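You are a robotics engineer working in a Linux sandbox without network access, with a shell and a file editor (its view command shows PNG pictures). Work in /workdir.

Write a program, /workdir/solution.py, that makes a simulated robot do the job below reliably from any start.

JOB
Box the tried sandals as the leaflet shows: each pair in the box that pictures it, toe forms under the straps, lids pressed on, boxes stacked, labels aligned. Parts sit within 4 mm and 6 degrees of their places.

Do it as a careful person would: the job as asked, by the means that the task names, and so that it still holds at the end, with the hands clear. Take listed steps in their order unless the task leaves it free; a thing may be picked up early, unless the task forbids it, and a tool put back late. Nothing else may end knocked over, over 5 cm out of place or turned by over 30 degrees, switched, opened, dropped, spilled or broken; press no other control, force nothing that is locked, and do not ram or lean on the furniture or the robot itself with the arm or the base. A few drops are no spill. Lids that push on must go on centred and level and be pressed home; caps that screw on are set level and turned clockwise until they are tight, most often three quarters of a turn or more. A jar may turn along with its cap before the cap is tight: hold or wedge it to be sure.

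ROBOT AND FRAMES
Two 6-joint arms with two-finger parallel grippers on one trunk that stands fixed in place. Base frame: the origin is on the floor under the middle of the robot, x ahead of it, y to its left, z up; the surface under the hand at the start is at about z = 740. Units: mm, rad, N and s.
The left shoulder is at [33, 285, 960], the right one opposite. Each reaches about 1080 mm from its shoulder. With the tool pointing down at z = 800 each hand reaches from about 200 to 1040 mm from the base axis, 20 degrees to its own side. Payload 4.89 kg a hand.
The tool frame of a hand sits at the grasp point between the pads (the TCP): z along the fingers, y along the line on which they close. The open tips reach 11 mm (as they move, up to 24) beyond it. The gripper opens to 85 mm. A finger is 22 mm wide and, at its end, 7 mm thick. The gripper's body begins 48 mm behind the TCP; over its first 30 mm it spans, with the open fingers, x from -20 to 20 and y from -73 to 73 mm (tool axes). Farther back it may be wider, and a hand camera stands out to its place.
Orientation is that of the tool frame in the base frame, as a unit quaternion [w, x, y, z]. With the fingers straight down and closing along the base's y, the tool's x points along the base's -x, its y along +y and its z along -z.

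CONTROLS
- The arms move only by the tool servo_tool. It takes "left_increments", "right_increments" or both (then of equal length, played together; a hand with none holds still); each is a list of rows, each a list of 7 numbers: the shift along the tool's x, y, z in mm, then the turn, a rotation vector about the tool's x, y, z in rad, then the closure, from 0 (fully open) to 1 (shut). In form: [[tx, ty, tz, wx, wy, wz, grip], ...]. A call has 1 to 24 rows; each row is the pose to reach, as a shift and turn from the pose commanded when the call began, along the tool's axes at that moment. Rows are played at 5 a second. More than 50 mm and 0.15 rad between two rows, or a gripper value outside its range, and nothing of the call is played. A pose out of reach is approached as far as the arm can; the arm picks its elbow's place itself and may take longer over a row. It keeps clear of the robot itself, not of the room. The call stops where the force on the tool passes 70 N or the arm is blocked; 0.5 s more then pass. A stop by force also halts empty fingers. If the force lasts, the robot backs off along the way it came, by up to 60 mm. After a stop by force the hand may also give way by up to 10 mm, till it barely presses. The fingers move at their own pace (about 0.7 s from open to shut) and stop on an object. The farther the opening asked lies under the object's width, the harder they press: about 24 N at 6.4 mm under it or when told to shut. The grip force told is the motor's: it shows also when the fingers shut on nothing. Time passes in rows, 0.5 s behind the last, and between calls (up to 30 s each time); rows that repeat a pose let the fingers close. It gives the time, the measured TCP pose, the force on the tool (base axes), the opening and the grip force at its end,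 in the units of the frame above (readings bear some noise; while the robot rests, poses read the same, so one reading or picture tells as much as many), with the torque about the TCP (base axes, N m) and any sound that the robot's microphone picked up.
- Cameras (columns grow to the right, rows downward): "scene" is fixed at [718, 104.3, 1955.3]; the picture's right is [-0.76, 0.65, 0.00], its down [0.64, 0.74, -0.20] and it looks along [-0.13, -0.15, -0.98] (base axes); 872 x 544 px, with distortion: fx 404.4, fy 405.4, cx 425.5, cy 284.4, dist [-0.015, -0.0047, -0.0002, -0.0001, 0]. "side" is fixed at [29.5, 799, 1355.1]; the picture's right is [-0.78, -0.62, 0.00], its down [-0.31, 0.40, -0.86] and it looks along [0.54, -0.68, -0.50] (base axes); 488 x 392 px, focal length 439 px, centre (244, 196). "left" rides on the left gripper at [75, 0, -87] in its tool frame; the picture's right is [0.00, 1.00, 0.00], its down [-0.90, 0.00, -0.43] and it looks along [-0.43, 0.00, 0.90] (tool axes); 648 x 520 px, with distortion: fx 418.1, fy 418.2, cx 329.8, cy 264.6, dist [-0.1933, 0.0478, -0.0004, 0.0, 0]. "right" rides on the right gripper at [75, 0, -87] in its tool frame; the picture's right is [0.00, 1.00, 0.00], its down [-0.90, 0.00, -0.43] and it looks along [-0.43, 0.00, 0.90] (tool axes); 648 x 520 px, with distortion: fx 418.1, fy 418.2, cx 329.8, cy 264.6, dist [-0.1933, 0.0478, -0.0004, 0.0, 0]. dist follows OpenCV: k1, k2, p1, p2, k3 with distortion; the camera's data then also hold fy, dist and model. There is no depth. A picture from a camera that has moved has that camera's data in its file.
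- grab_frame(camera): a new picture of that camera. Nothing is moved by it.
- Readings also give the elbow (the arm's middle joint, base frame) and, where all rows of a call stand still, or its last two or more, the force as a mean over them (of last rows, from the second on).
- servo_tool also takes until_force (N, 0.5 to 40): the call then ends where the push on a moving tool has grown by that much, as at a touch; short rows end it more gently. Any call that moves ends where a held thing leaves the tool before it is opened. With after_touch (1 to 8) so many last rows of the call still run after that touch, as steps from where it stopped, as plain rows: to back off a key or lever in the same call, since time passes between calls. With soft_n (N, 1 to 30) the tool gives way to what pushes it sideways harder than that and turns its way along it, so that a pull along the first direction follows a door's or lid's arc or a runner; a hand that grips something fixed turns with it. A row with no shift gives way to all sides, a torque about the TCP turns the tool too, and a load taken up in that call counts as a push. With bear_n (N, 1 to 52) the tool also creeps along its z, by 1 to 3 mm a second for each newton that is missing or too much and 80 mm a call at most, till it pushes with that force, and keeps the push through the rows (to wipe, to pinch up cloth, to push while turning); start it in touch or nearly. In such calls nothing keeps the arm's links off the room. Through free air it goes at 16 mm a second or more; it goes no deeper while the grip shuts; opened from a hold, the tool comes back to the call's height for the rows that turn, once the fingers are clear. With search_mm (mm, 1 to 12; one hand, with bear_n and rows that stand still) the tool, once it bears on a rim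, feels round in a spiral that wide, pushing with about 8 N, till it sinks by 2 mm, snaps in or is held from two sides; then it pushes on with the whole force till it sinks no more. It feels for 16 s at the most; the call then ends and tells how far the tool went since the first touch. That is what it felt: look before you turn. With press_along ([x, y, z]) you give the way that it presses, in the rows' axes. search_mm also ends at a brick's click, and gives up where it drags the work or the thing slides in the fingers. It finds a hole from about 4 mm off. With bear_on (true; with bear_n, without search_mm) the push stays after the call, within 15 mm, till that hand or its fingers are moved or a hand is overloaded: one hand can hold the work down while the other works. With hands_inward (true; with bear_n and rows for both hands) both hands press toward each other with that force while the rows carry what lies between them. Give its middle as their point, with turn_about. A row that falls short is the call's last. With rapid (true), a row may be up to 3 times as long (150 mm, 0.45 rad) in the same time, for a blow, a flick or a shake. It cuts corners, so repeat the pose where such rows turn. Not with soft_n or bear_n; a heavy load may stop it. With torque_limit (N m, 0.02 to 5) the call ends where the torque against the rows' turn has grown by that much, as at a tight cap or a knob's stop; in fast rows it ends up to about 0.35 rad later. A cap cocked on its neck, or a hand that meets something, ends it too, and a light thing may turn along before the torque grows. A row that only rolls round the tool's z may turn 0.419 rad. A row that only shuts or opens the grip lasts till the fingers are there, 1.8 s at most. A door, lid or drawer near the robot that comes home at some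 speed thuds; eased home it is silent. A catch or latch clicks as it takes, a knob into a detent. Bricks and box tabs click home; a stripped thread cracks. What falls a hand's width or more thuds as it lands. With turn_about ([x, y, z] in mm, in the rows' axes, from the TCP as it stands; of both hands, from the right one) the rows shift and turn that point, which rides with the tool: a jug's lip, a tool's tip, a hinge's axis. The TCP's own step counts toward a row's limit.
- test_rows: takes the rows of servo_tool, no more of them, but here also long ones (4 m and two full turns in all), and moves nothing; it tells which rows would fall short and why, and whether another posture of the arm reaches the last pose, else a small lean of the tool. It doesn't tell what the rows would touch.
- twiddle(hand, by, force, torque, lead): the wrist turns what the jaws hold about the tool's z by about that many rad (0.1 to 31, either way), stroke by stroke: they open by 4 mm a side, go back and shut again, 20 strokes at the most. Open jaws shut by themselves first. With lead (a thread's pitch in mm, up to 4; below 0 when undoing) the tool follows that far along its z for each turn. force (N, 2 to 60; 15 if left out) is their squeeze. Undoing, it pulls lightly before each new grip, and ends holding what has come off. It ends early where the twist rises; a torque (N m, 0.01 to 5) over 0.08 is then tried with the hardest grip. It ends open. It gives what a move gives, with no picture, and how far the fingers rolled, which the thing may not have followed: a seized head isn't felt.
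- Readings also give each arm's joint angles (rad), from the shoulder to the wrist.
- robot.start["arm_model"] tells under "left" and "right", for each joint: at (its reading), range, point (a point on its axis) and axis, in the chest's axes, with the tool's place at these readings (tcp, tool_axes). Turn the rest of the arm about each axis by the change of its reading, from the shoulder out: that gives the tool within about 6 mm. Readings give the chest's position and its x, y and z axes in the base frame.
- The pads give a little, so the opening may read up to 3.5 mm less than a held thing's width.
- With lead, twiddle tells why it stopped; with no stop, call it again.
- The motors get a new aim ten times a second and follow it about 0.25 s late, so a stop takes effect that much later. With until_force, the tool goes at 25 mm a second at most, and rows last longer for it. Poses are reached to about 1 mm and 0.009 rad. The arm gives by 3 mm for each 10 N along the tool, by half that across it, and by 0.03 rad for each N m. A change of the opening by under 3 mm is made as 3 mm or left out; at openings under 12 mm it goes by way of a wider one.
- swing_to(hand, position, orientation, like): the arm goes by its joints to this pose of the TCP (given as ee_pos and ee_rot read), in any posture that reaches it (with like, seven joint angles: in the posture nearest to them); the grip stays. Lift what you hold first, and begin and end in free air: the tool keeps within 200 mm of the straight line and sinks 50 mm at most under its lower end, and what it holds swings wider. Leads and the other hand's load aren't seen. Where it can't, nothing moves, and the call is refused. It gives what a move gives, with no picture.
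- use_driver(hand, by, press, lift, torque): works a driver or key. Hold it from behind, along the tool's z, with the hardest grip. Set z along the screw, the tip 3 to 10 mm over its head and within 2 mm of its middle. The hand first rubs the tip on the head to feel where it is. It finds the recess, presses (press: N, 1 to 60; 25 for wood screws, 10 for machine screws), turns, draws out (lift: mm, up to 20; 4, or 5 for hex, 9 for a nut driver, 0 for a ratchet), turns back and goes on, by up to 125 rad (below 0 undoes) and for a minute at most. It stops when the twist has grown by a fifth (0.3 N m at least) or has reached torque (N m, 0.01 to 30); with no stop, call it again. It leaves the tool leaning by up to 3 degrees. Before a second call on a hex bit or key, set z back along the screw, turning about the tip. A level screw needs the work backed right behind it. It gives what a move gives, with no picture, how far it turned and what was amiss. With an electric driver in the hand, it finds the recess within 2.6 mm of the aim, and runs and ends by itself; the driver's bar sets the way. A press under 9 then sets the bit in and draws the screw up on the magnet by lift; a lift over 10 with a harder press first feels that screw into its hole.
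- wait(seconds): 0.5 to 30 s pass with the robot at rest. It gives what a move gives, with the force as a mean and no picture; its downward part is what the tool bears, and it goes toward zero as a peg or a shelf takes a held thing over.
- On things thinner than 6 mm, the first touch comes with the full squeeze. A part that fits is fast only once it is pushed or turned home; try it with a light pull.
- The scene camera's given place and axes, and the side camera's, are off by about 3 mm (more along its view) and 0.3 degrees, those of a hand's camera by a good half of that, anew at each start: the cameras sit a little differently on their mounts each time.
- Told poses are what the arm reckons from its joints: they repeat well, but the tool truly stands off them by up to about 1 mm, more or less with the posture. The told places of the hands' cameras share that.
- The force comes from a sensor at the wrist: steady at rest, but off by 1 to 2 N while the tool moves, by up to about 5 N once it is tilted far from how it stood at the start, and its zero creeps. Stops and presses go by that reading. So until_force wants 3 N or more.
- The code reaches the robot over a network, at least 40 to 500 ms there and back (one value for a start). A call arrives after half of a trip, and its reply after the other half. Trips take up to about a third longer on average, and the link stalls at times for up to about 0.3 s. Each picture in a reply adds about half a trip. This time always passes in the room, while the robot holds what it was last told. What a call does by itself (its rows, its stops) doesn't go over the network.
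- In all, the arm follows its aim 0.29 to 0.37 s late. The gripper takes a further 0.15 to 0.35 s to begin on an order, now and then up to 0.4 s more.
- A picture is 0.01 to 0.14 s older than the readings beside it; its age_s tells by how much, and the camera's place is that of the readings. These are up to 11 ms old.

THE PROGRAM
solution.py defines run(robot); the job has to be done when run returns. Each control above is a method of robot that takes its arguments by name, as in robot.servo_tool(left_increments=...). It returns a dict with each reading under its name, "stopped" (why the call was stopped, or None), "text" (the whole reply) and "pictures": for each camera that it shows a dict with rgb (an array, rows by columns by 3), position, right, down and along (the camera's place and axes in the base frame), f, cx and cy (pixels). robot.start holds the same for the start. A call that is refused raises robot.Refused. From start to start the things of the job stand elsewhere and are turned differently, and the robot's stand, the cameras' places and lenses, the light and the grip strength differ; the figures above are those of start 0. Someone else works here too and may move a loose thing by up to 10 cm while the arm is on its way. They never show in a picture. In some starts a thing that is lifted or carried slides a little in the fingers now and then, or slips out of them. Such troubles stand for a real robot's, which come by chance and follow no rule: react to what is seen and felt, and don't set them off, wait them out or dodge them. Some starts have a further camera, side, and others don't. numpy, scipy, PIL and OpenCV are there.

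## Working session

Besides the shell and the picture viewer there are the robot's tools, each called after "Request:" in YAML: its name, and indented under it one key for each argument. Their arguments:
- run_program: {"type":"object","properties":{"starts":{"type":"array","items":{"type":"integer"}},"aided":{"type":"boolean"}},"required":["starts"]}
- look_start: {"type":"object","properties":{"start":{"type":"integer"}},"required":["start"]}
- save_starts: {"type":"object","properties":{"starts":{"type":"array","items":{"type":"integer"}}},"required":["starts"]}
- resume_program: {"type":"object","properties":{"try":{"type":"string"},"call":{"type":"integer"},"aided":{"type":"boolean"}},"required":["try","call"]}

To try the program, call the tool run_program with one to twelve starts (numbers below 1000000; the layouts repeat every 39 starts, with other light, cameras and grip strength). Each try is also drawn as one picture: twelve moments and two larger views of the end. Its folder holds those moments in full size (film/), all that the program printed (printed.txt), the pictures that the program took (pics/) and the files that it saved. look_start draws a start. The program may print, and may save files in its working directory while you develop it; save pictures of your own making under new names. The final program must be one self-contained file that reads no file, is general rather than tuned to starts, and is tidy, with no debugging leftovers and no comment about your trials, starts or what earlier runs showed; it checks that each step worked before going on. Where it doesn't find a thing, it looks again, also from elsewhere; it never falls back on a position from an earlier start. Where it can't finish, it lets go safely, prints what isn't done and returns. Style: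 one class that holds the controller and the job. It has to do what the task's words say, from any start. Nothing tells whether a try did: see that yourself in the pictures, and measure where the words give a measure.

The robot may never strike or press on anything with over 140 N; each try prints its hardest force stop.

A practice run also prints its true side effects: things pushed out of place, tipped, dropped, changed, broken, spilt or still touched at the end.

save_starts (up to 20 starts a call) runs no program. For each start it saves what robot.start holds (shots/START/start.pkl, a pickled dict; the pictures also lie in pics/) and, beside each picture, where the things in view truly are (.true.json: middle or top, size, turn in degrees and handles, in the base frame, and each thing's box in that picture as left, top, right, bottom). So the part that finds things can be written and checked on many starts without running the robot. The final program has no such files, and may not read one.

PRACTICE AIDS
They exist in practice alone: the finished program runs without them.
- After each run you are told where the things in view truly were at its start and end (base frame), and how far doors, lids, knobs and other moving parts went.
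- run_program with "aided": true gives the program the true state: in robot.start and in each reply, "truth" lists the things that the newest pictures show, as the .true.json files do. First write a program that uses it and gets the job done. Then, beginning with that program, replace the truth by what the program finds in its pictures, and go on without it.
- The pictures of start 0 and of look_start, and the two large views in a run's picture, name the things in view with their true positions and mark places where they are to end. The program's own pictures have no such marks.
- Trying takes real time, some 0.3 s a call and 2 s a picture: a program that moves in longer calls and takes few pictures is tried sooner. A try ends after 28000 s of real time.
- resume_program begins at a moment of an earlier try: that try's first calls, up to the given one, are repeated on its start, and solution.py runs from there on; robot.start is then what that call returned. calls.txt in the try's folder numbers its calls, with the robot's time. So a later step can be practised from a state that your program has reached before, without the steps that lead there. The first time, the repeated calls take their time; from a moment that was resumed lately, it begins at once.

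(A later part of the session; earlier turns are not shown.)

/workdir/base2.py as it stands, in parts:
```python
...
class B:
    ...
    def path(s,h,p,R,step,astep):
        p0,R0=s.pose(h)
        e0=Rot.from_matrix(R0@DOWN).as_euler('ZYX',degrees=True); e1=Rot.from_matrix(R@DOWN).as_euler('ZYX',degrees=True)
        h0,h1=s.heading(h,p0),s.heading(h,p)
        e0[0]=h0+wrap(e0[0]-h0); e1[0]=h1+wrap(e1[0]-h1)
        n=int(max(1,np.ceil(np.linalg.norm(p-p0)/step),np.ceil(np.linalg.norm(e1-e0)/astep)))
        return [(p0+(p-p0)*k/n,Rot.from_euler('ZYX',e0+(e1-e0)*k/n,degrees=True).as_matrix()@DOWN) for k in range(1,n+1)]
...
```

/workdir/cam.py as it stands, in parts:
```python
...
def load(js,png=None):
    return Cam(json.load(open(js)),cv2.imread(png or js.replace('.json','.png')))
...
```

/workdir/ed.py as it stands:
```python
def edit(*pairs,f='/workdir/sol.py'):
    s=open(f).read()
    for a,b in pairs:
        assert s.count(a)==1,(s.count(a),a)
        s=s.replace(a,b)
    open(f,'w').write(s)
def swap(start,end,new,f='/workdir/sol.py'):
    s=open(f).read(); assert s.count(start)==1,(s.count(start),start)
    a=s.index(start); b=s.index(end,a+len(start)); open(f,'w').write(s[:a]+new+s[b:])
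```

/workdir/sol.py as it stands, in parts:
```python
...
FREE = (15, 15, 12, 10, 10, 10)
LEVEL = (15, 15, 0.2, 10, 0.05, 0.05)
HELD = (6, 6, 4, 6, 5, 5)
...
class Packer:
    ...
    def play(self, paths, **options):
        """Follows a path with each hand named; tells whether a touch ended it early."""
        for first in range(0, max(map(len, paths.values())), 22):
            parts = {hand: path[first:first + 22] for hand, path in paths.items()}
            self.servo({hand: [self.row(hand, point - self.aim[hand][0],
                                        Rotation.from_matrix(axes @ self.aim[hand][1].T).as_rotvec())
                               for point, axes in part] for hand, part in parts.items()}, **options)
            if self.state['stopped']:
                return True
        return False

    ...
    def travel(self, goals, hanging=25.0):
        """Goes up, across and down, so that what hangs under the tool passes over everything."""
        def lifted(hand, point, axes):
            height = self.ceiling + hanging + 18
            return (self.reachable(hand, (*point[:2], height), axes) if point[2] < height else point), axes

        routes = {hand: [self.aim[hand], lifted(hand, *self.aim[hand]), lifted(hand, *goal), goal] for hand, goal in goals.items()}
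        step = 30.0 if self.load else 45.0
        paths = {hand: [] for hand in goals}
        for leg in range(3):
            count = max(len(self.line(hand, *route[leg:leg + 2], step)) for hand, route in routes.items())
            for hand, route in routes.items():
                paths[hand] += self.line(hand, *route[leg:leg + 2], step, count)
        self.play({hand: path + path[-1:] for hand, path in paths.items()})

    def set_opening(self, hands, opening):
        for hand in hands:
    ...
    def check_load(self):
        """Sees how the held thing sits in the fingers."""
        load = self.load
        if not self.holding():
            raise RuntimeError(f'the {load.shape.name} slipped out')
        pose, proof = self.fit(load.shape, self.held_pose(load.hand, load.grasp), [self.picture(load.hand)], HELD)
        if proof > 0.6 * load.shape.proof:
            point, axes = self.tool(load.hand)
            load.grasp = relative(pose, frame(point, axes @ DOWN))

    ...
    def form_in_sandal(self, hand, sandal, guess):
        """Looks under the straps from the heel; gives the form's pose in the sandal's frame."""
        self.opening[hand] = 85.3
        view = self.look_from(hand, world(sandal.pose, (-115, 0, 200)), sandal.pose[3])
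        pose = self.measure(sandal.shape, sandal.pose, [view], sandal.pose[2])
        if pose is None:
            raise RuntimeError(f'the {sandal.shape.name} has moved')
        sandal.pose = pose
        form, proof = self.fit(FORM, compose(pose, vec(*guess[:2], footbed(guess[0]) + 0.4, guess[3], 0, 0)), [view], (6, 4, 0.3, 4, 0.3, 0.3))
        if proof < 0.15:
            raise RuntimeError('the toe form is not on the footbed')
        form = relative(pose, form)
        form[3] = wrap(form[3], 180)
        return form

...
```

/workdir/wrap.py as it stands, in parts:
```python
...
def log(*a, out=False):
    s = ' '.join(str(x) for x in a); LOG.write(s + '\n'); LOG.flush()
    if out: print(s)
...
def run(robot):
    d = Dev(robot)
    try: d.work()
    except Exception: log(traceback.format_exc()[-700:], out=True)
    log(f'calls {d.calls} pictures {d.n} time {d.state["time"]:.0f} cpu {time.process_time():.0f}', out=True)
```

```bash
cd /workdir; python - <<'E'
from ed import *
edit(("LEVEL = (15, 15, 0.2, 10, 0.05, 0.05)","LEVEL = (15, 15, 0.01, 10, 0.01, 0.01)"),
("""        self.play({hand: path + path[-1:] for hand, path in paths.items()})

    def set_opening""","""        self.play({hand: path + path[-1:] * 3 for hand, path in paths.items()})

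    def set_opening"""),
("""        for first in range(0, max(map(len, paths.values())), 22):
            parts = {hand: path[first:first + 22] for hand, path in paths.items()}
""","""        length = max(map(len, paths.values()))
        size = int(np.ceil(length / np.ceil(length / 24)))
        for first in range(0, length, size):
            parts = {hand: path[first:first + size] for hand, path in paths.items()}
"""),
("        if proof > 0.6 * load.shape.proof:","        if proof > 6 * load.shape.proof:"),
("(6, 4, 0.3, 4, 0.3, 0.3)","(6, 4, 0.05, 4, 0.1, 0.1)"))
s=open('wrap.py').read().replace("log(traceback.format_exc()[-700:], out=True)","log(traceback.format_exc()); log(traceback.format_exc()[-200:], out=True)")
open('wrap.py','w').write(s)
E
cat sol.py wrap.py > solution.py
cat > lg.sh <<'E'
#!/bin/bash
# lg.sh run [grep pattern]
sed 's/  */ /g; s/\[ /[/g; s/ \]/]/g; s/ g \[[^]]*\]//; s/\(\.[0-9]\)[0-9]\{4,\}/\1/g; s/ ttilt / t/; s/ sandal//g; s/toe form/form/g' runs/$1/log.txt | grep -E -- "${2:-.}" | cut -c1-${3:-190}
E
chmod +x lg.sh
```

```text
(no output)
```

Request:
run_program:
  starts: [7]
  aided: true

```text
start 7: the program ran to its end; ended at 450 s after 193 calls; force stops 0; side effects: none; picture: runs/023_start7/film.png
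truly, at the start (base frame, mm): coral slide sandal middle [493.0, -461.0, 773.0], turned -10.0 degrees; toe form middle [735.0, 385.0, 758.0], turned -174.0 degrees; coral slide sandal middle [537.0, 270.0, 775.0], turned 177.0 degrees; toe form middle [732.0, -458.0, 756.0], turned -56.0 degrees; lagoon sandal box middle [540.0, -113.0, 797.0], turned -90.0 degrees; teal cross-strap sandal middle [554.0, 427.0, 774.0], turned -4.0 degrees; toe form middle [842.0, 416.0, 758.0], turned -89.0 degrees; teal cross-strap sandal middle [537.0, -280.0, 774.0], turned 3.0 degrees; toe form middle [830.0, -452.0, 756.0], turned 6.0 degrees; navy box lid middle [812.0, 167.0, 763.0], turned 180.0 degrees; navy box lid middle [812.0, -177.0, 763.0], turned 180.0 degrees; coral sandal box middle [540.0, 103.0, 797.0], turned -90.0 degrees; returns board middle [640.0, -5.0, 744.0], turned -90.0 degrees; number one cube middle [680.0, -534.0, 754.0], turned -88.0 degrees; number nine cube middle [742.0, -534.0, 754.0], turned -89.0 degrees; number nine cube middle [680.0, -596.0, 754.0], turned -94.0 degrees
truly, at the end (base frame, mm): coral slide sandal middle [541.0, 146.0, 779.0], turned -1.0 degrees; toe form middle [484.0, 149.0, 777.0], turned 179.0 degrees; coral slide sandal middle [541.0, 61.0, 779.0], turned -179.0 degrees; toe form middle [732.0, -458.0, 756.0], turned -56.0 degrees; lagoon sandal box middle [540.0, -113.0, 797.0], turned -90.0 degrees; teal cross-strap sandal middle [554.0, 427.0, 774.0], turned -4.0 degrees; toe form middle [842.0, 416.0, 758.0], turned -89.0 degrees; teal cross-strap sandal middle [537.0, -280.0, 774.0], turned 3.0 degrees; toe form middle [830.0, -452.0, 756.0], turned 6.0 degrees; navy box lid middle [812.0, 167.0, 763.0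], turned -180.0 degrees; navy box lid middle [812.0, -177.0, 763.0], turned -180.0 degrees; coral sandal box middle [541.0, 103.0, 797.0], turned -90.0 degrees; returns board middle [640.0, -5.0, 744.0], turned -90.0 degrees
   EXC in pick c131 v46: the toe form has moved
   EXC in pick c141 v49: the toe form has moved
   EXC in pick c151 v52: the toe form has moved
   EXC in pick c161 v55: the toe form has moved
   EXC in pick c171 v58: the toe form has moved
   EXC in pick c181 v61: the toe form has moved
   EXC in pick c191 v64: the toe form has moved
   EXC in install c193 v64: the toe form could not be put in its place
        ~~~~~^^^^^^^^^^^^
  File "solution.py", line 645, in install
    raise RuntimeError(f'the {shape.name} could not be put in its place')
RuntimeError: the toe form could not be put in its place

calls 193 pictures 64 time 450 cpu 18
```

```bash
cd /workdir && cat sol.py
```

```text
"""Boxes two pairs of sandals with their toe forms, closes the boxes and stacks them.

A pose is (x, y, z, yaw, pitch, roll) in mm and degrees, of the middle of a thing's underside.
A box's x points away from its label, a sandal's toward its toe, a lid's and a toe form's along their length.
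"""
from types import SimpleNamespace

import cv2
import numpy as np
from scipy.interpolate import CubicSpline
from scipy.spatial.transform import Rotation

HANDS = ('left', 'right')
SIDE = {'left': 1, 'right': -1}
DOWN = np.diag([-1.0, 1.0, -1.0])
CAMERA = np.array([75.0, 0.0, -87.0])

BOARD = 749.0
BOX_FLOOR, BOX_HEIGHT, LID_SEAT, LID_HEIGHT = 4.0, 96.0, 70.0, 28.0
FORM_START, FORM_HOME, FORM_OUTWARD = -58.0, 24.0, 1.6
LID_LEAN = 10.0

# How far a fit may stray from its guess, in each part of the pose.
FREE = (15, 15, 12, 10, 10, 10)
LEVEL = (15, 15, 0.01, 10, 0.01, 0.01)
HELD = (6, 6, 4, 6, 5, 5)


def vec(*values):
    return np.array(values, float)


def turn(yaw=0.0, pitch=0.0, roll=0.0):
    return Rotation.from_euler('ZYX', [yaw, pitch, roll], degrees=True).as_matrix()


def frame(point, axes):
    return np.append(point, Rotation.from_matrix(axes).as_euler('ZYX', degrees=True))


def world(pose, points):
    return np.asarray(points, float) @ turn(*pose[3:]).T + pose[:3]


def compose(parent, pose):
    return frame(world(parent, pose[:3]), turn(*parent[3:]) @ turn(*pose[3:]))


def relative(parent, pose):
    axes = turn(*parent[3:]).T
    return frame(axes @ (pose[:3] - parent[:3]), axes @ turn(*pose[3:]))


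def facing(shape, pose, yaw):
    """The pose, turned by half where the shape looks the same that way and its x then lies nearer to the yaw."""
    flip = shape.period == 180 and abs(wrap(pose[3] - yaw)) > 90
    return compose(pose, vec(0, 0, 0, 180 * flip, 0, 0))


def tilt(pose):
    return np.degrees(np.arccos(min(turn(*pose[3:])[2, 2], 1)))


def apart(first, second):
    return np.linalg.norm(first[:2] - second[:2])


def wrap(angle, period=360.0):
    return (angle + period / 2) % period - period / 2


def ramp(values, low, high):
    return np.clip((values - low) / (high - low), 0, 1)


def rectangle(length, width, z):
    return vec((1, 1, 1), (-1, 1, 1), (-1, -1, 1), (1, -1, 1)) * (length / 2, width / 2, z)


def oval(length, width, z):
    angles = np.linspace(0, 2 * np.pi, 48, endpoint=False)
    circle = np.column_stack([np.cos(angles), np.sin(angles), 0 * angles])
    return np.sign(circle) * np.abs(circle) ** 0.6 * (length / 2, width / 2, 0) + (0, 0, z)


def footbed(x):
    return np.interp(x, (-55, 20), (15.4, 11.7))


def tip_length(opening):
    return np.sqrt(57.5 ** 2 - (opening / 2 - 5.5) ** 2) - 33


# Shares from 0 to 1, by log(red / green), log(blue / green) and log(green), all taken against the boxes' grey.
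COLOURS = {
    'navy': lambda u, v, g: (np.maximum(ramp(v, 0.05, 0.12), ramp(-g, 0.9, 1.3) * ramp(v, -0.16, -0.08))
                             * ramp(u, -0.4, -0.25) * ramp(-u, -0.25, -0.15)),
    'grey': lambda u, v, g: ramp(-np.abs(u / 2 - v - 0.03), -0.2, -0.14) * ramp(g, -1.5, -1.1),
    'beige': lambda u, v, g: ramp(u / 2 - v, 0.03, 0.06) * ramp(v - u / 2, -0.24, -0.16) * ramp(g, -1.1, -0.7),
    'sole': lambda u, v, g: ramp(u, 0.22, 0.32) * ramp(-v - u, -0.1, 0.05),
    'coral': lambda u, v, g: ramp(u, 0.35, 0.5) * ramp(u + v, 0.1, 0.3),
    'teal': lambda u, v, g: ramp(-u, 0.2, 0.35),
}


def colour(name, tone):
    return COLOURS[name](*np.moveaxis(tone, -1, 0))


def sandal_shape(strap, foot):
    """The shape of the left (foot 1) or right (foot -1) sandal of a pair, built round its stitch line."""
    knots = vec((-110.9, 6.0), (-83.5, 20.2), (-66.8, 21.5), (-14.9, 26.7), (2.4, 29.2), (36.6, 32.8), (69.6, 29.3),
                (85.0, 23.2), (110.9, -12.5), (94.3, -26.9), (52.9, -31.9), (44.9, -32.0), (29.0, -27.3),
                (-23.1, -16.0), (-49.5, -19.3), (-83.1, -19.7), (-91.1, -19.2), (-110.3, -7.5), (-110.9, 6.0))
    run = np.append(0, np.cumsum(np.linalg.norm(np.diff(knots, axis=0), axis=1)))
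    spline = CubicSpline(run, knots * (1 if strap == 'coral' else 230 / 239), bc_type='periodic')
    marks = np.linspace(0, run[-1], 120, endpoint=False)

    def outline(margin):
        x, y = (spline(marks) + margin * spline(marks, 1)[:, ::-1] * (-1, 1)).T
        return np.column_stack([x, y * foot, footbed(x)])

    if strap == 'coral':
        crown, grasp, width = rectangle(56, 40, 45) + (35, 0, 0), vec(35.5, 0, 49, 90 + 4 * foot, 0, 0), 63
    else:
        crown, grasp, width = oval(22, 22, 47) + (32, 0, 0), vec(31, 3 * foot, 49, 90, 0, 0), 39
    return SimpleNamespace(
        name=f"{strap} {'left' if foot > 0 else 'right'} sandal", foot=foot, period=360, proof=0.42,
        rough=('footbed', outline(4.5)), fine=('stitch', outline(0)), grasp=grasp, width=width, opening=85,
        layers=[('sole', 0.4, outline(-1), 0), ('sole', -0.3, outline(13), 2), (strap, 0.3, crown, 0)])


def plain_shape(name, cue, rings, **more):
    outline = (cue, np.vstack(rings))
    return SimpleNamespace(name=name, period=180, rough=outline, fine=outline, **more)


# A shape's layers are (colour, weight, outline, stroke or 0 to fill); proof is the share of its outline a fit must find.
BOX = plain_shape('box', 'lining', [rectangle(295.4, 169.2, 82)], proof=0.6,
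                  grasp=vec(0, -86, 78, 0, 0, 0), width=3, opening=26,
                  layers=[('navy', 0.3, rectangle(298, 172, 96), 1), ('grey', 0.5, rectangle(268, 146, 96), 3),
                          ('grey', -0.2, rectangle(298, 172, 96), 1)])
WALLS = plain_shape('box', 'outside', [rectangle(300, 174, 0), rectangle(300, 174, BOX_HEIGHT)], proof=0.2)
LID = plain_shape('lid', 'outside', [rectangle(306.4, 180.4, 0), rectangle(306.4, 180.4, LID_HEIGHT)], proof=0.45,
                  layers=[('navy', 0.3, rectangle(296, 170, 28), 0), ('navy', 0.4, rectangle(296, 170, 28), 2),
                          ('navy', -0.3, rectangle(326, 200, 28), 2)])
FORM = plain_shape('toe form', 'form',
                   [oval(69.6 - inset, 41 - inset, z) for inset, z in ((0, 2.5), (0, 7), (4.5, 14), (7.5, 17), (15, 18))],
                   proof=0.6, grasp=vec(0, 0, 17.5, 90, 0, 0), width=65.5, opening=83,
                   layers=[('beige', 0.55, oval(60, 31, 13), 0), ('beige', -0.45, oval(86, 57, 13), 2)])


class Packer:
    """Controls the robot and does the job."""

    def __init__(self, robot):
        self.robot = robot
        self.state = robot.start
        self.aim = {hand: self.tool(hand) for hand in HANDS}
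        self.opening = {hand: 85.3 for hand in HANDS}
        self.mount = {hand: np.zeros(6) for hand in HANDS}
        self.white = {hand: vec(0.04, -0.07, 5.0) for hand in HANDS}
        self.ceiling = BOARD + BOX_HEIGHT + 2
        self.overview = []
        self.settled = []
        self.load = None

    # Arms

    def tool(self, hand):
        w, x, y, z = self.state[hand + '_ee_rot']
        return vec(*self.state[hand + '_ee_pos']), Rotation.from_quat([x, y, z, w]).as_matrix()

    def force(self, hand):
        return vec(*self.state[hand + '_force'])

    @staticmethod
    def heading(hand, point):
        """The tool's yaw at which the wrist is in the middle of its range."""
        x, y = point[0] - 60, point[1] - 420 * SIDE[hand]
        return np.degrees(np.arctan2(y, x) + SIDE[hand] * np.arcsin(133 / max(np.hypot(x, y), 140)))

    def reachable(self, hand, point, axes=DOWN):
        """The point, drawn toward the arm's base as far as the reach demands."""
        point = vec(*point)
        while True:
            x, y, z = point - 242 * axes[:, 2] - (60, 420 * SIDE[hand], 960)
            if np.hypot(np.sqrt(max(x * x + y * y - 133 ** 2, 100 ** 2)) - 100, z) < 800:
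                return point
            point -= turn(self.heading(hand, point)) @ vec(4, 0, 0)

    def line(self, hand, start, goal, step=40.0, count=1):
        """Tool poses from start to goal, turning the way round that the wrist allows."""
        ends = [frame(point, axes @ DOWN) for point, axes in (start, goal)]
        for end in ends:
            end[3] = self.heading(hand, end) + wrap(end[3] - self.heading(hand, end))
        change = ends[1] - ends[0]
        count = int(np.ceil(max(count, np.linalg.norm(change[:3]) / step, np.linalg.norm(change[3:]) / 7.5)))
        poses = [ends[0] + change * k / count for k in range(1, count + 1)]
        return [(pose[:3], turn(*pose[3:]) @ DOWN) for pose in poses]

    def row(self, hand, shift, rotation):
        axes = self.aim[hand][1]
        closure = np.clip(1 - self.opening[hand] / 85.3, 0, 1)
        return [float(value) for value in (*axes.T @ shift, *axes.T @ rotation, closure)]

    def servo(self, rows, **options):
        try:
            self.state = self.robot.servo_tool(**{hand + '_increments': rows[hand] for hand in rows}, **options)
        except self.robot.Refused as refusal:
            raise RuntimeError(f'a move was refused: {refusal}') from refusal
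        for hand in rows:
            point, axes = self.tool(hand)
            force = self.force(hand)
            self.aim[hand] = point - vec(0.15, 0.15, 0.3) * force * (np.abs(force) > 3), axes
        if self.state['stopped'] and 'until_force' not in options:
            raise RuntimeError(self.state['stopped'])

    def play(self, paths, **options):
        """Follows a path with each hand named; tells whether a touch ended it early."""
        length = max(map(len, paths.values()))
        size = int(np.ceil(length / np.ceil(length / 24)))
        for first in range(0, length, size):
            parts = {hand: path[first:first + size] for hand, path in paths.items()}
            self.servo({hand: [self.row(hand, point - self.aim[hand][0],
                                        Rotation.from_matrix(axes @ self.aim[hand][1].T).as_rotvec())
                               for point, axes in part] for hand, part in parts.items()}, **options)
            if self.state['stopped']:
                return True
        return False

    def move(self, goals, step=40.0, **options):
        count = max(len(self.line(hand, self.aim[hand], goal, step)) for hand, goal in goals.items())
        paths = {hand: self.line(hand, self.aim[hand], goal, step, count) for hand, goal in goals.items()}
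        return self.play({hand: path + path[-1:] for hand, path in paths.items()}, **options)

    def travel(self, goals, hanging=25.0):
        """Goes up, across and down, so that what hangs under the tool passes over everything."""
        def lifted(hand, point, axes):
            height = self.ceiling + hanging + 18
            return (self.reachable(hand, (*point[:2], height), axes) if point[2] < height else point), axes

        routes = {hand: [self.aim[hand], lifted(hand, *self.aim[hand]), lifted(hand, *goal), goal] for hand, goal in goals.items()}
        step = 30.0 if self.load else 45.0
        paths = {hand: [] for hand in goals}
        for leg in range(3):
            count = max(len(self.line(hand, *route[leg:leg + 2], step)) for hand, route in routes.items())
            for hand, route in routes.items():
                paths[hand] += self.line(hand, *route[leg:leg + 2], step, count)
        self.play({hand: path + path[-1:] * 3 for hand, path in paths.items()})

    def set_opening(self, hands, opening):
        for hand in hands:
            self.opening[hand] = opening
        self.play({hand: [self.aim[hand]] * 3 for hand in hands})

    def park(self, *hands):
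        goals = {hand: (vec(330, 560 * SIDE[hand], 1080), DOWN) for hand in hands}
        goals = {hand: goal for hand, goal in goals.items() if np.linalg.norm(self.aim[hand][0] - goal[0]) > 10}
        if goals:
            self.travel(goals)

    # Pictures

    def picture(self, hand):
        """A hand camera's picture as logarithmic tones, with the fingers blanked out."""
        shot = self.robot.grab_frame(camera=hand)['pictures'][hand]
        left, _, right = np.linalg.svd(vec(shot['right'], shot['down'], shot['along']))
        red, green, blue = np.log(cv2.GaussianBlur(shot['rgb'].astype(np.float32), (0, 0), 0.7) + 4).transpose(2, 0, 1)
        view = SimpleNamespace(hand=hand, origin=vec(*shot['position']), axes=left @ right,
                               focal=vec(shot['f'], shot.get('fy', shot['f'])), centre=vec(shot['cx'], shot['cy']),
                               lens=shot.get('dist', [0] * 5), tone=np.dstack([red - green, blue - green, green]))
        point, axes = self.tool(hand)
        gap, tip = self.state[hand + '_width'] / 2, tip_length(self.state[hand + '_width'])
        pad = (gap - 2, tip + 2), (gap + 9, tip + 2), (gap - 2, tip - 42), (gap + 14, tip - 42)
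        link = (gap - 2, tip - 40), (gap + 22, tip - 40), (66, -66), (gap / 2, -66)
        hidden = np.zeros(green.shape, np.uint8)
        for side in (1, -1):
            for half, section in ((12, pad), (14, link)):
                corners = vec(*[(x, side * y, z) for x in (-half, half) for y, z in section])
                pixels = np.clip(self.project(view, point + corners @ axes.T), -3000, 3000)
                cv2.fillConvexPoly(hidden, cv2.convexHull(pixels.astype(np.int32)), 1)
        view.tone[hidden > 0] = np.nan
        return view

    def look_from(self, hand, camera, yaw):
        self.park(*(other for other in HANDS if other != hand))
        axes = turn(yaw) @ DOWN
        point = camera - axes @ CAMERA
        point[2] = max(point[2], self.ceiling + 43)
        self.travel({hand: (self.reachable(hand, point), axes)})
        return self.picture(hand)

    def look_at(self, hand, point, distance, yaw):
        distance = max(distance, self.ceiling + 130 - point[2])
        return self.look_from(hand, point[:3] + turn(yaw) @ vec(-0.17, 0, 1) * distance, yaw)

    def rays(self, view, points):
        local = world(self.mount[view.hand], (points - view.origin) @ view.axes.T)
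        return local[..., :2] / np.maximum(local[..., 2:], 1)

    def project(self, view, points):
        rays = self.rays(view, points)
        k1, k2, p1, p2, k3 = view.lens
        square = np.minimum((rays ** 2).sum(-1, keepdims=True), 2.0)
        bent = rays * (1 + square * (k1 + square * (k2 + square * k3)) + 2 * rays @ vec([p2], [p1])) + square * (p2, p1)
        return bent * view.focal + view.centre

    def sample(self, view, pixels):
        maps = pixels.reshape(len(pixels), -1, 2).astype(np.float32)
        tone = cv2.remap(view.tone, maps, None, cv2.INTER_LINEAR, borderValue=(np.nan,) * 3)
        return tone.reshape(*pixels.shape[:-1], 3) - self.white[view.hand]

    @staticmethod
    def evidence(cue, tone):
        """Strength of a cue along profiles that run outward across an outline; 1 is just enough."""
        def at(shift):
            return tone[:, 4 + shift:tone.shape[1] - 4 + shift]

        lighter = (np.exp(at(1)[..., 2]) - np.exp(at(-1)[..., 2])) / 0.06
        if cue == 'outside':
            return lighter * colour('navy', at(-2)) * (1 - colour('navy', at(3)))
< truncated lines 324-527 >
...ind_boxes(self):
        self.survey()
        boxes = []
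        for guess in self.search(BOX, self.overview, vec(600, 0, BOARD), 620)[:2]:
            guess[3] = wrap(guess[3], 180)
            boxes.append(SimpleNamespace(shape=BOX, pose=guess))
            self.refresh(self.nearer_hand(guess), boxes[-1])
        if len(boxes) < 2:
            raise LookupError('two boxes were not found')
        lagoon, coral = sorted(boxes, key=self.read_label)
        for hand in HANDS:
            self.calibrate(hand, coral)
        return coral, lagoon

    # Handling with one hand

    @staticmethod
    def tool_at(pose, rise=0.0):
        return pose[:3] + (0, 0, rise), turn(*pose[3:]) @ DOWN

    def held_pose(self, hand, grasp):
        point, axes = self.tool(hand)
        return compose(frame(point, axes @ DOWN), relative(grasp, np.zeros(6)))

    def holding(self):
        width = self.state[self.load.hand + '_width']
        return abs(width - self.load.shape.width) < 7 and width > self.opening[self.load.hand] + 1.2

    def pick(self, hand, shape, pose, view, floor):
        """Takes a thing after a last look from just above it."""
        self.opening[hand] = shape.opening
        grasp = self.grasp_for(hand, shape, pose)
        above = compose(pose, grasp)
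        self.travel({hand: self.tool_at(vec(*above[:4], 0, 0), 55)})
        pose = self.measure(shape, pose, [view, self.picture(hand)], floor)
        if pose is None:
            raise RuntimeError(f'the {shape.name} has moved')
        tool = compose(pose, grasp)
        self.move({hand: self.tool_at(compose(tool, vec(0, 0, 45, 0, 0, 0)))})
        self.move({hand: self.tool_at(tool)}, step=5, until_force=6)
        if np.linalg.norm(self.tool(hand)[0] - tool[:3]) > 4:
            raise RuntimeError(f'something is in the way to the {shape.name}')
        self.set_opening([hand], max(shape.width - 8, 0))
        point, axes = self.tool(hand)
        self.load = SimpleNamespace(hand=hand, shape=shape, source=tool, grasp=relative(pose, frame(point, axes @ DOWN)))
        if not self.holding():
            raise RuntimeError(f'the {shape.name} was missed')

    def check_load(self):
        """Sees how the held thing sits in the fingers."""
        load = self.load
        if not self.holding():
            raise RuntimeError(f'the {load.shape.name} slipped out')
        pose, proof = self.fit(load.shape, self.held_pose(load.hand, load.grasp), [self.picture(load.hand)], HELD)
        if proof > 6 * load.shape.proof:
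            point, axes = self.tool(load.hand)
            load.grasp = relative(pose, frame(point, axes @ DOWN))

    def set_down(self, goal):
        """Carries the held thing to a goal, correcting for how it sits at each stage, and lets go of it there."""
        load, hand = self.load, self.load.hand
        if load.shape is FORM and abs(wrap(load.grasp[3] - 90)) > 90:
            goal = compose(goal, vec(0, 0, 0, 180, 0, 0))
        hanging = load.grasp[2] + 8
        hover = self.ceiling + 22 - goal[2]
        self.travel({hand: self.tool_at(compose(goal, load.grasp), hover)}, hanging)
        for _ in range(3):
            self.check_load()
            self.move({hand: self.tool_at(compose(goal, load.grasp), hover)})
            if not self.move({hand: self.tool_at(compose(goal, load.grasp), 9)}, step=5, until_force=5):
                break
            self.move({hand: (self.aim[hand][0] + (0, 0, goal[2] + hover - self.held_pose(hand, load.grasp)[2]), self.aim[hand][1])})
        else:
            raise RuntimeError(f'something is in the way of the {load.shape.name}')
        self.check_load()
        self.move({hand: self.tool_at(compose(goal, load.grasp), 5)}, step=3, until_force=6)
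        self.move({hand: self.tool_at(compose(goal, load.grasp), -0.3)}, step=2, until_force=5)
        self.release()

    def release(self):
        load, self.load = self.load, None
        self.set_opening([load.hand], min(load.shape.width + 18, load.shape.opening))

    def recover(self):
        """Puts back what is still held and lifts the hands clear; tells where a lost thing was last held."""
        lost = None
        if self.load:
            hand = self.load.hand
            lost = self.held_pose(hand, self.load.grasp)
            if self.holding():
                lost = compose(self.load.source, relative(self.load.grasp, np.zeros(6)))
                self.travel({hand: self.tool_at(self.load.source, 25)}, self.load.grasp[2] + 8)
                self.move({hand: self.tool_at(self.load.source)}, step=4, until_force=5)
            self.release()
        for hand in HANDS:
            self.travel({hand: (self.reachable(hand, (*self.aim[hand][0][:2], max(self.aim[hand][0][2], self.ceiling + 45))),
                                self.aim[hand][1])})
        return lost

    def install(self, shape, parent, place, limit, guess=None):
        """Brings a thing to its place in a parent's frame, and takes it again until it is seen to lie there."""
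        hand = None
        for attempt in range(8):
            try:
                hand, pose, view = self.find(shape, guess, compose(parent.pose, place), hand)
                guess = pose
                goal = compose(self.refresh(hand, parent), place)
                error = relative(goal, pose)
                allowed = limit * (1 + attempt / 7)
                if (np.hypot(*error[:2] * ((0.3, 1) if shape is FORM else 1)) < allowed and abs(error[2]) < 3
                        and abs(wrap(error[3], 180 if shape is FORM else 360)) < allowed and tilt(error) < 5):
                    return hand, pose
                self.pick(hand, shape, pose, view, pose[2])
                self.set_down(goal)
                guess = goal
            except RuntimeError:
                lost = self.recover()
                if lost is not None:
                    guess = vec(*lost[:2], BOARD, lost[3], 0, 0)
        raise RuntimeError(f'the {shape.name} could not be put in its place')

    # Toe forms

    def form_in_sandal(self, hand, sandal, guess):
        """Looks under the straps from the heel; gives the form's pose in the sandal's frame."""
        self.opening[hand] = 85.3
        view = self.look_from(hand, world(sandal.pose, (-115, 0, 200)), sandal.pose[3])
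        pose = self.measure(sandal.shape, sandal.pose, [view], sandal.pose[2])
        if pose is None:
            raise RuntimeError(f'the {sandal.shape.name} has moved')
        sandal.pose = pose
        form, proof = self.fit(FORM, compose(pose, vec(*guess[:2], footbed(guess[0]) + 0.4, guess[3], 0, 0)), [view], (6, 4, 0.05, 4, 0.1, 0.1))
        if proof < 0.15:
            raise RuntimeError('the toe form is not on the footbed')
        form = relative(pose, form)
        form[3] = wrap(form[3], 180)
        return form

    def push(self, hand, sandal, start, stop):
        """Slides shut fingertips along the footbed, leaning away from the box's wall first and from the straps last."""
        def tool(x, y, rise=0.0):
            axes = turn(*sandal.pose[3:]) @ turn(0, np.interp(x, (-112, -85, -40), (14, 0, -6))) @ turn(90) @ DOWN
            return world(sandal.pose, (x, y, footbed(x) + 2 + rise)) - tip_length(0) * axes[:, 2], axes

        self.opening[hand] = 0
        behind = start[0] - 10
        self.travel({hand: tool(behind, start[1], 35)})
        self.move({hand: tool(behind, start[1])}, step=5, until_force=4)
        if np.linalg.norm(self.tool(hand)[0] - tool(behind, start[1])[0]) > 3:
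            raise RuntimeError('something is in the way behind the toe form')
        marks = np.linspace(behind, stop[0], int((stop[0] - behind) / 3) + 2)
        path = [tool(x, np.interp(x, (start[0], stop[0]), (start[1], stop[1]))) for x in marks]
        self.play({hand: path + path[-1:] * 2})
        self.move({hand: tool(stop[0] - 6, stop[1], 3)})

    def slide_form(self, hand, sandal, form):
        """Pushes a form from the heel under the straps, in stages with a look after each."""
        line, lead = FORM_OUTWARD * sandal.shape.foot, 42.0
        for _ in range(7):
            form = self.form_in_sandal(hand, sandal, form)
            if form[0] > FORM_HOME - 1.2:
                return form
            x = FORM_HOME if form[0] > FORM_HOME - 12 else min(form[0] + 42, FORM_HOME - 7)
            y = form[1] + np.clip(line - form[1], -0.1 * (x - form[0]), 0.1 * (x - form[0]))
            self.push(hand, sandal, (form[0] - lead, form[1]), (x - lead, y))
            form = vec(x, y, *form[2:])
        return form

    def insert_form(self, sandal):
        place = vec(FORM_START, FORM_OUTWARD * sandal.shape.foot, footbed(FORM_START), 0, 0, 0)
        hand, pose = self.install(FORM, sandal, place, 1.2)
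        form = self.slide_form(hand, sandal, relative(sandal.pose, pose))
        self.settled.append((FORM, compose(sandal.pose, form)))

    # Lids

    @staticmethod
    def lid_ends(lid, half, rise=0.0):
        """Tool poses at the ends of a lid whose x points to the left hand, cameras outward, leaning for reach."""
        return {hand: (world(lid, (SIDE[hand] * half, 0, 27)) + (0, 0, rise),
                       turn(*lid[3:]) @ turn(0, 0, -LID_LEAN) @ turn(90 + 90 * SIDE[hand]) @ DOWN) for hand in HANDS}

    def between_hands(self):
        left, right = (self.tool(hand)[0] for hand in HANDS)
        x, y, z = left - right
        return vec(*(left + right) / 2 - (0, 0, 27), np.degrees(np.arctan2(y, x)), -np.degrees(np.arctan2(z, np.hypot(x, y))), 0)

    def carry(self, shift=(0, 0, 0), angle=0.0, count=10):
        """Moves the lid that both hands press between them."""
        middle = (self.tool('left')[0] - self.tool('right')[0]) / 2
        shares = [*np.arange(1, count + 1) / count, 1, 1]
        self.servo({hand: [self.row(hand, vec(*shift) * share, vec(0, 0, np.radians(angle) * share)) for share in shares] for hand in HANDS},
                   hands_inward=True, bear_n=12, turn_about=[float(value) for value in self.aim['right'][1].T @ middle])
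        if not 322 < np.linalg.norm(self.tool('left')[0] - self.tool('right')[0]) < 334:
            raise RuntimeError('the lid is not between the hands')

    def carry_to(self, point, yaw):
        start = self.between_hands()
        stages = int(np.ceil(max(np.linalg.norm(point - start[:3]) / 130, abs(wrap(yaw - start[3])) / 15.5, 0.1)))
        for left in range(stages, 0, -1):
            now = self.between_hands()
            self.carry((point - now[:3]) / left, wrap(yaw - now[3]) / left, 12)

    def take_lid(self, lid, view):
        for hand in HANDS:
            self.opening[hand] = 68.0
        self.travel(self.lid_ends(lid, 173, 60))
        for hand in HANDS:
            seen, proof = self.fit(LID, lid, [self.picture(hand)], LEVEL)
            if proof < 0.3 or apart(seen, lid) > 6:
                raise RuntimeError('the lid has moved')
        if self.move(self.lid_ends(lid, 173), step=5, until_force=6):
            raise RuntimeError('something is in the way to the lid')
        self.carry(count=8)

    def drop_lid(self):
        self.move(self.lid_ends(self.between_hands(), 174), step=4)
        self.move(self.lid_ends(self.between_hands(), 174, 45))

    def fit_lid(self, box):
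        """Carries the held lid over the box, lines up their corners and lowers it."""
        start = self.between_hands()
        hover = box.pose[2] + BOX_HEIGHT + 20
        yaw = start[3] + wrap(box.pose[3] - start[3] - 45, 180) + 45
        self.carry_to(start[:3] + (0, 0, 45 if start[2] < hover - 60 else 0), start[3])
        self.carry_to(vec(start[0], start[1] / 2 if start[2] < hover - 60 else start[1], hover), start[3])
        self.carry_to(vec(*box.pose[:2] - (30, 0), hover), start[3])
        self.carry_to(vec(*box.pose[:2] - (30, 0), hover), yaw)
        self.carry_to(vec(*box.pose[:2], hover - 8), yaw)
        for _ in range(5):
            views = [self.picture(hand) for hand in HANDS]
            lid, lid_proof = self.fit(LID, self.between_hands(), views, (0.7, 5, 3, 2, 1, 2))
            walls, walls_proof = self.fit(WALLS, box.pose, views, (3, 3, 0.5, 1, 0.1, 0.1))
            shift, angle = walls[:2] - lid[:2], wrap(walls[3] - lid[3], 180)
            if np.linalg.norm(shift) + 2.7 * abs(angle) < 0.7:
                break
            self.carry((*shift, 0), angle, 3)
        self.carry((0, 0, box.pose[2] + LID_SEAT - 2 - lid[2]), count=16)
        return vec(*box.pose[:2], box.pose[2] + LID_SEAT, yaw, 0, 0)

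    def press_lid(self, hand, lid):
        self.opening[hand] = 0
        top = world(lid, (0, 0, LID_HEIGHT + tip_length(0)))
        axes = turn(self.heading(hand, top)) @ DOWN
        self.travel({hand: (top + (0, 0, 12), axes)})
        self.move({hand: (top - (0, 0, 4), axes)}, step=3, until_force=4)
        self.servo({hand: [self.row(hand, np.zeros(3), np.zeros(3))] * 12}, bear_n=52)
        pressed = self.force(hand)[2]
        self.move({hand: (top + (0, 0, 12), axes)}, step=4)
        if pressed < 46:
            raise RuntimeError('the lid was not pressed hard enough')

    def close(self, box):
        """Sets a lid on a box, presses it home and sees that it sits."""
        guess, pressed = None, False
        for _ in range(7):
            try:
                hand, lid, view = self.find(LID, guess, box.pose)
                guess, error = lid, relative(box.pose, lid)
                if np.hypot(*error[:2]) < 8 and error[2] < LID_SEAT + 3.5 and tilt(lid) < 2:
                    if pressed:
                        self.settled.append((LID, lid))
                        return lid
                    self.press_lid(hand, lid)
                    pressed = True
                    continue
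                if apart(lid, box.pose) > 100:
                    self.refresh(hand, box)
                    lid = facing(LID, lid, 90)
                pressed = False
                self.take_lid(lid, view)
                guess = self.fit_lid(box)
                self.drop_lid()
            except RuntimeError:
                self.recover()
        raise RuntimeError('the lid could not be put on')

    # The job

    def fill(self, box, strap):
        sandals = []
        for foot in (1, -1):
            shape = sandal_shape(strap, foot)
            _, pose = self.install(shape, box, vec(0, 43 * foot, BOX_FLOOR, 90 - 90 * foot, 0, 0), 1.3)
            sandals.append(SimpleNamespace(shape=shape, pose=pose))
        for sandal in sandals:
            self.insert_form(sandal)

    def work(self):
        coral, lagoon = self.find_boxes()
        self.fill(coral, 'coral')
        lid = facing(LID, self.close(coral), coral.pose[3])
        _, lagoon.pose = self.install(BOX, SimpleNamespace(shape=LID, pose=lid), vec(0, 0, LID_HEIGHT, 0, 0, 0), 1.3, lagoon.pose)
        self.ceiling += LID_SEAT + LID_HEIGHT
        self.fill(lagoon, 'teal')
        self.close(lagoon)
        self.park(*HANDS)


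def run(robot):
    Packer(robot).work()
```

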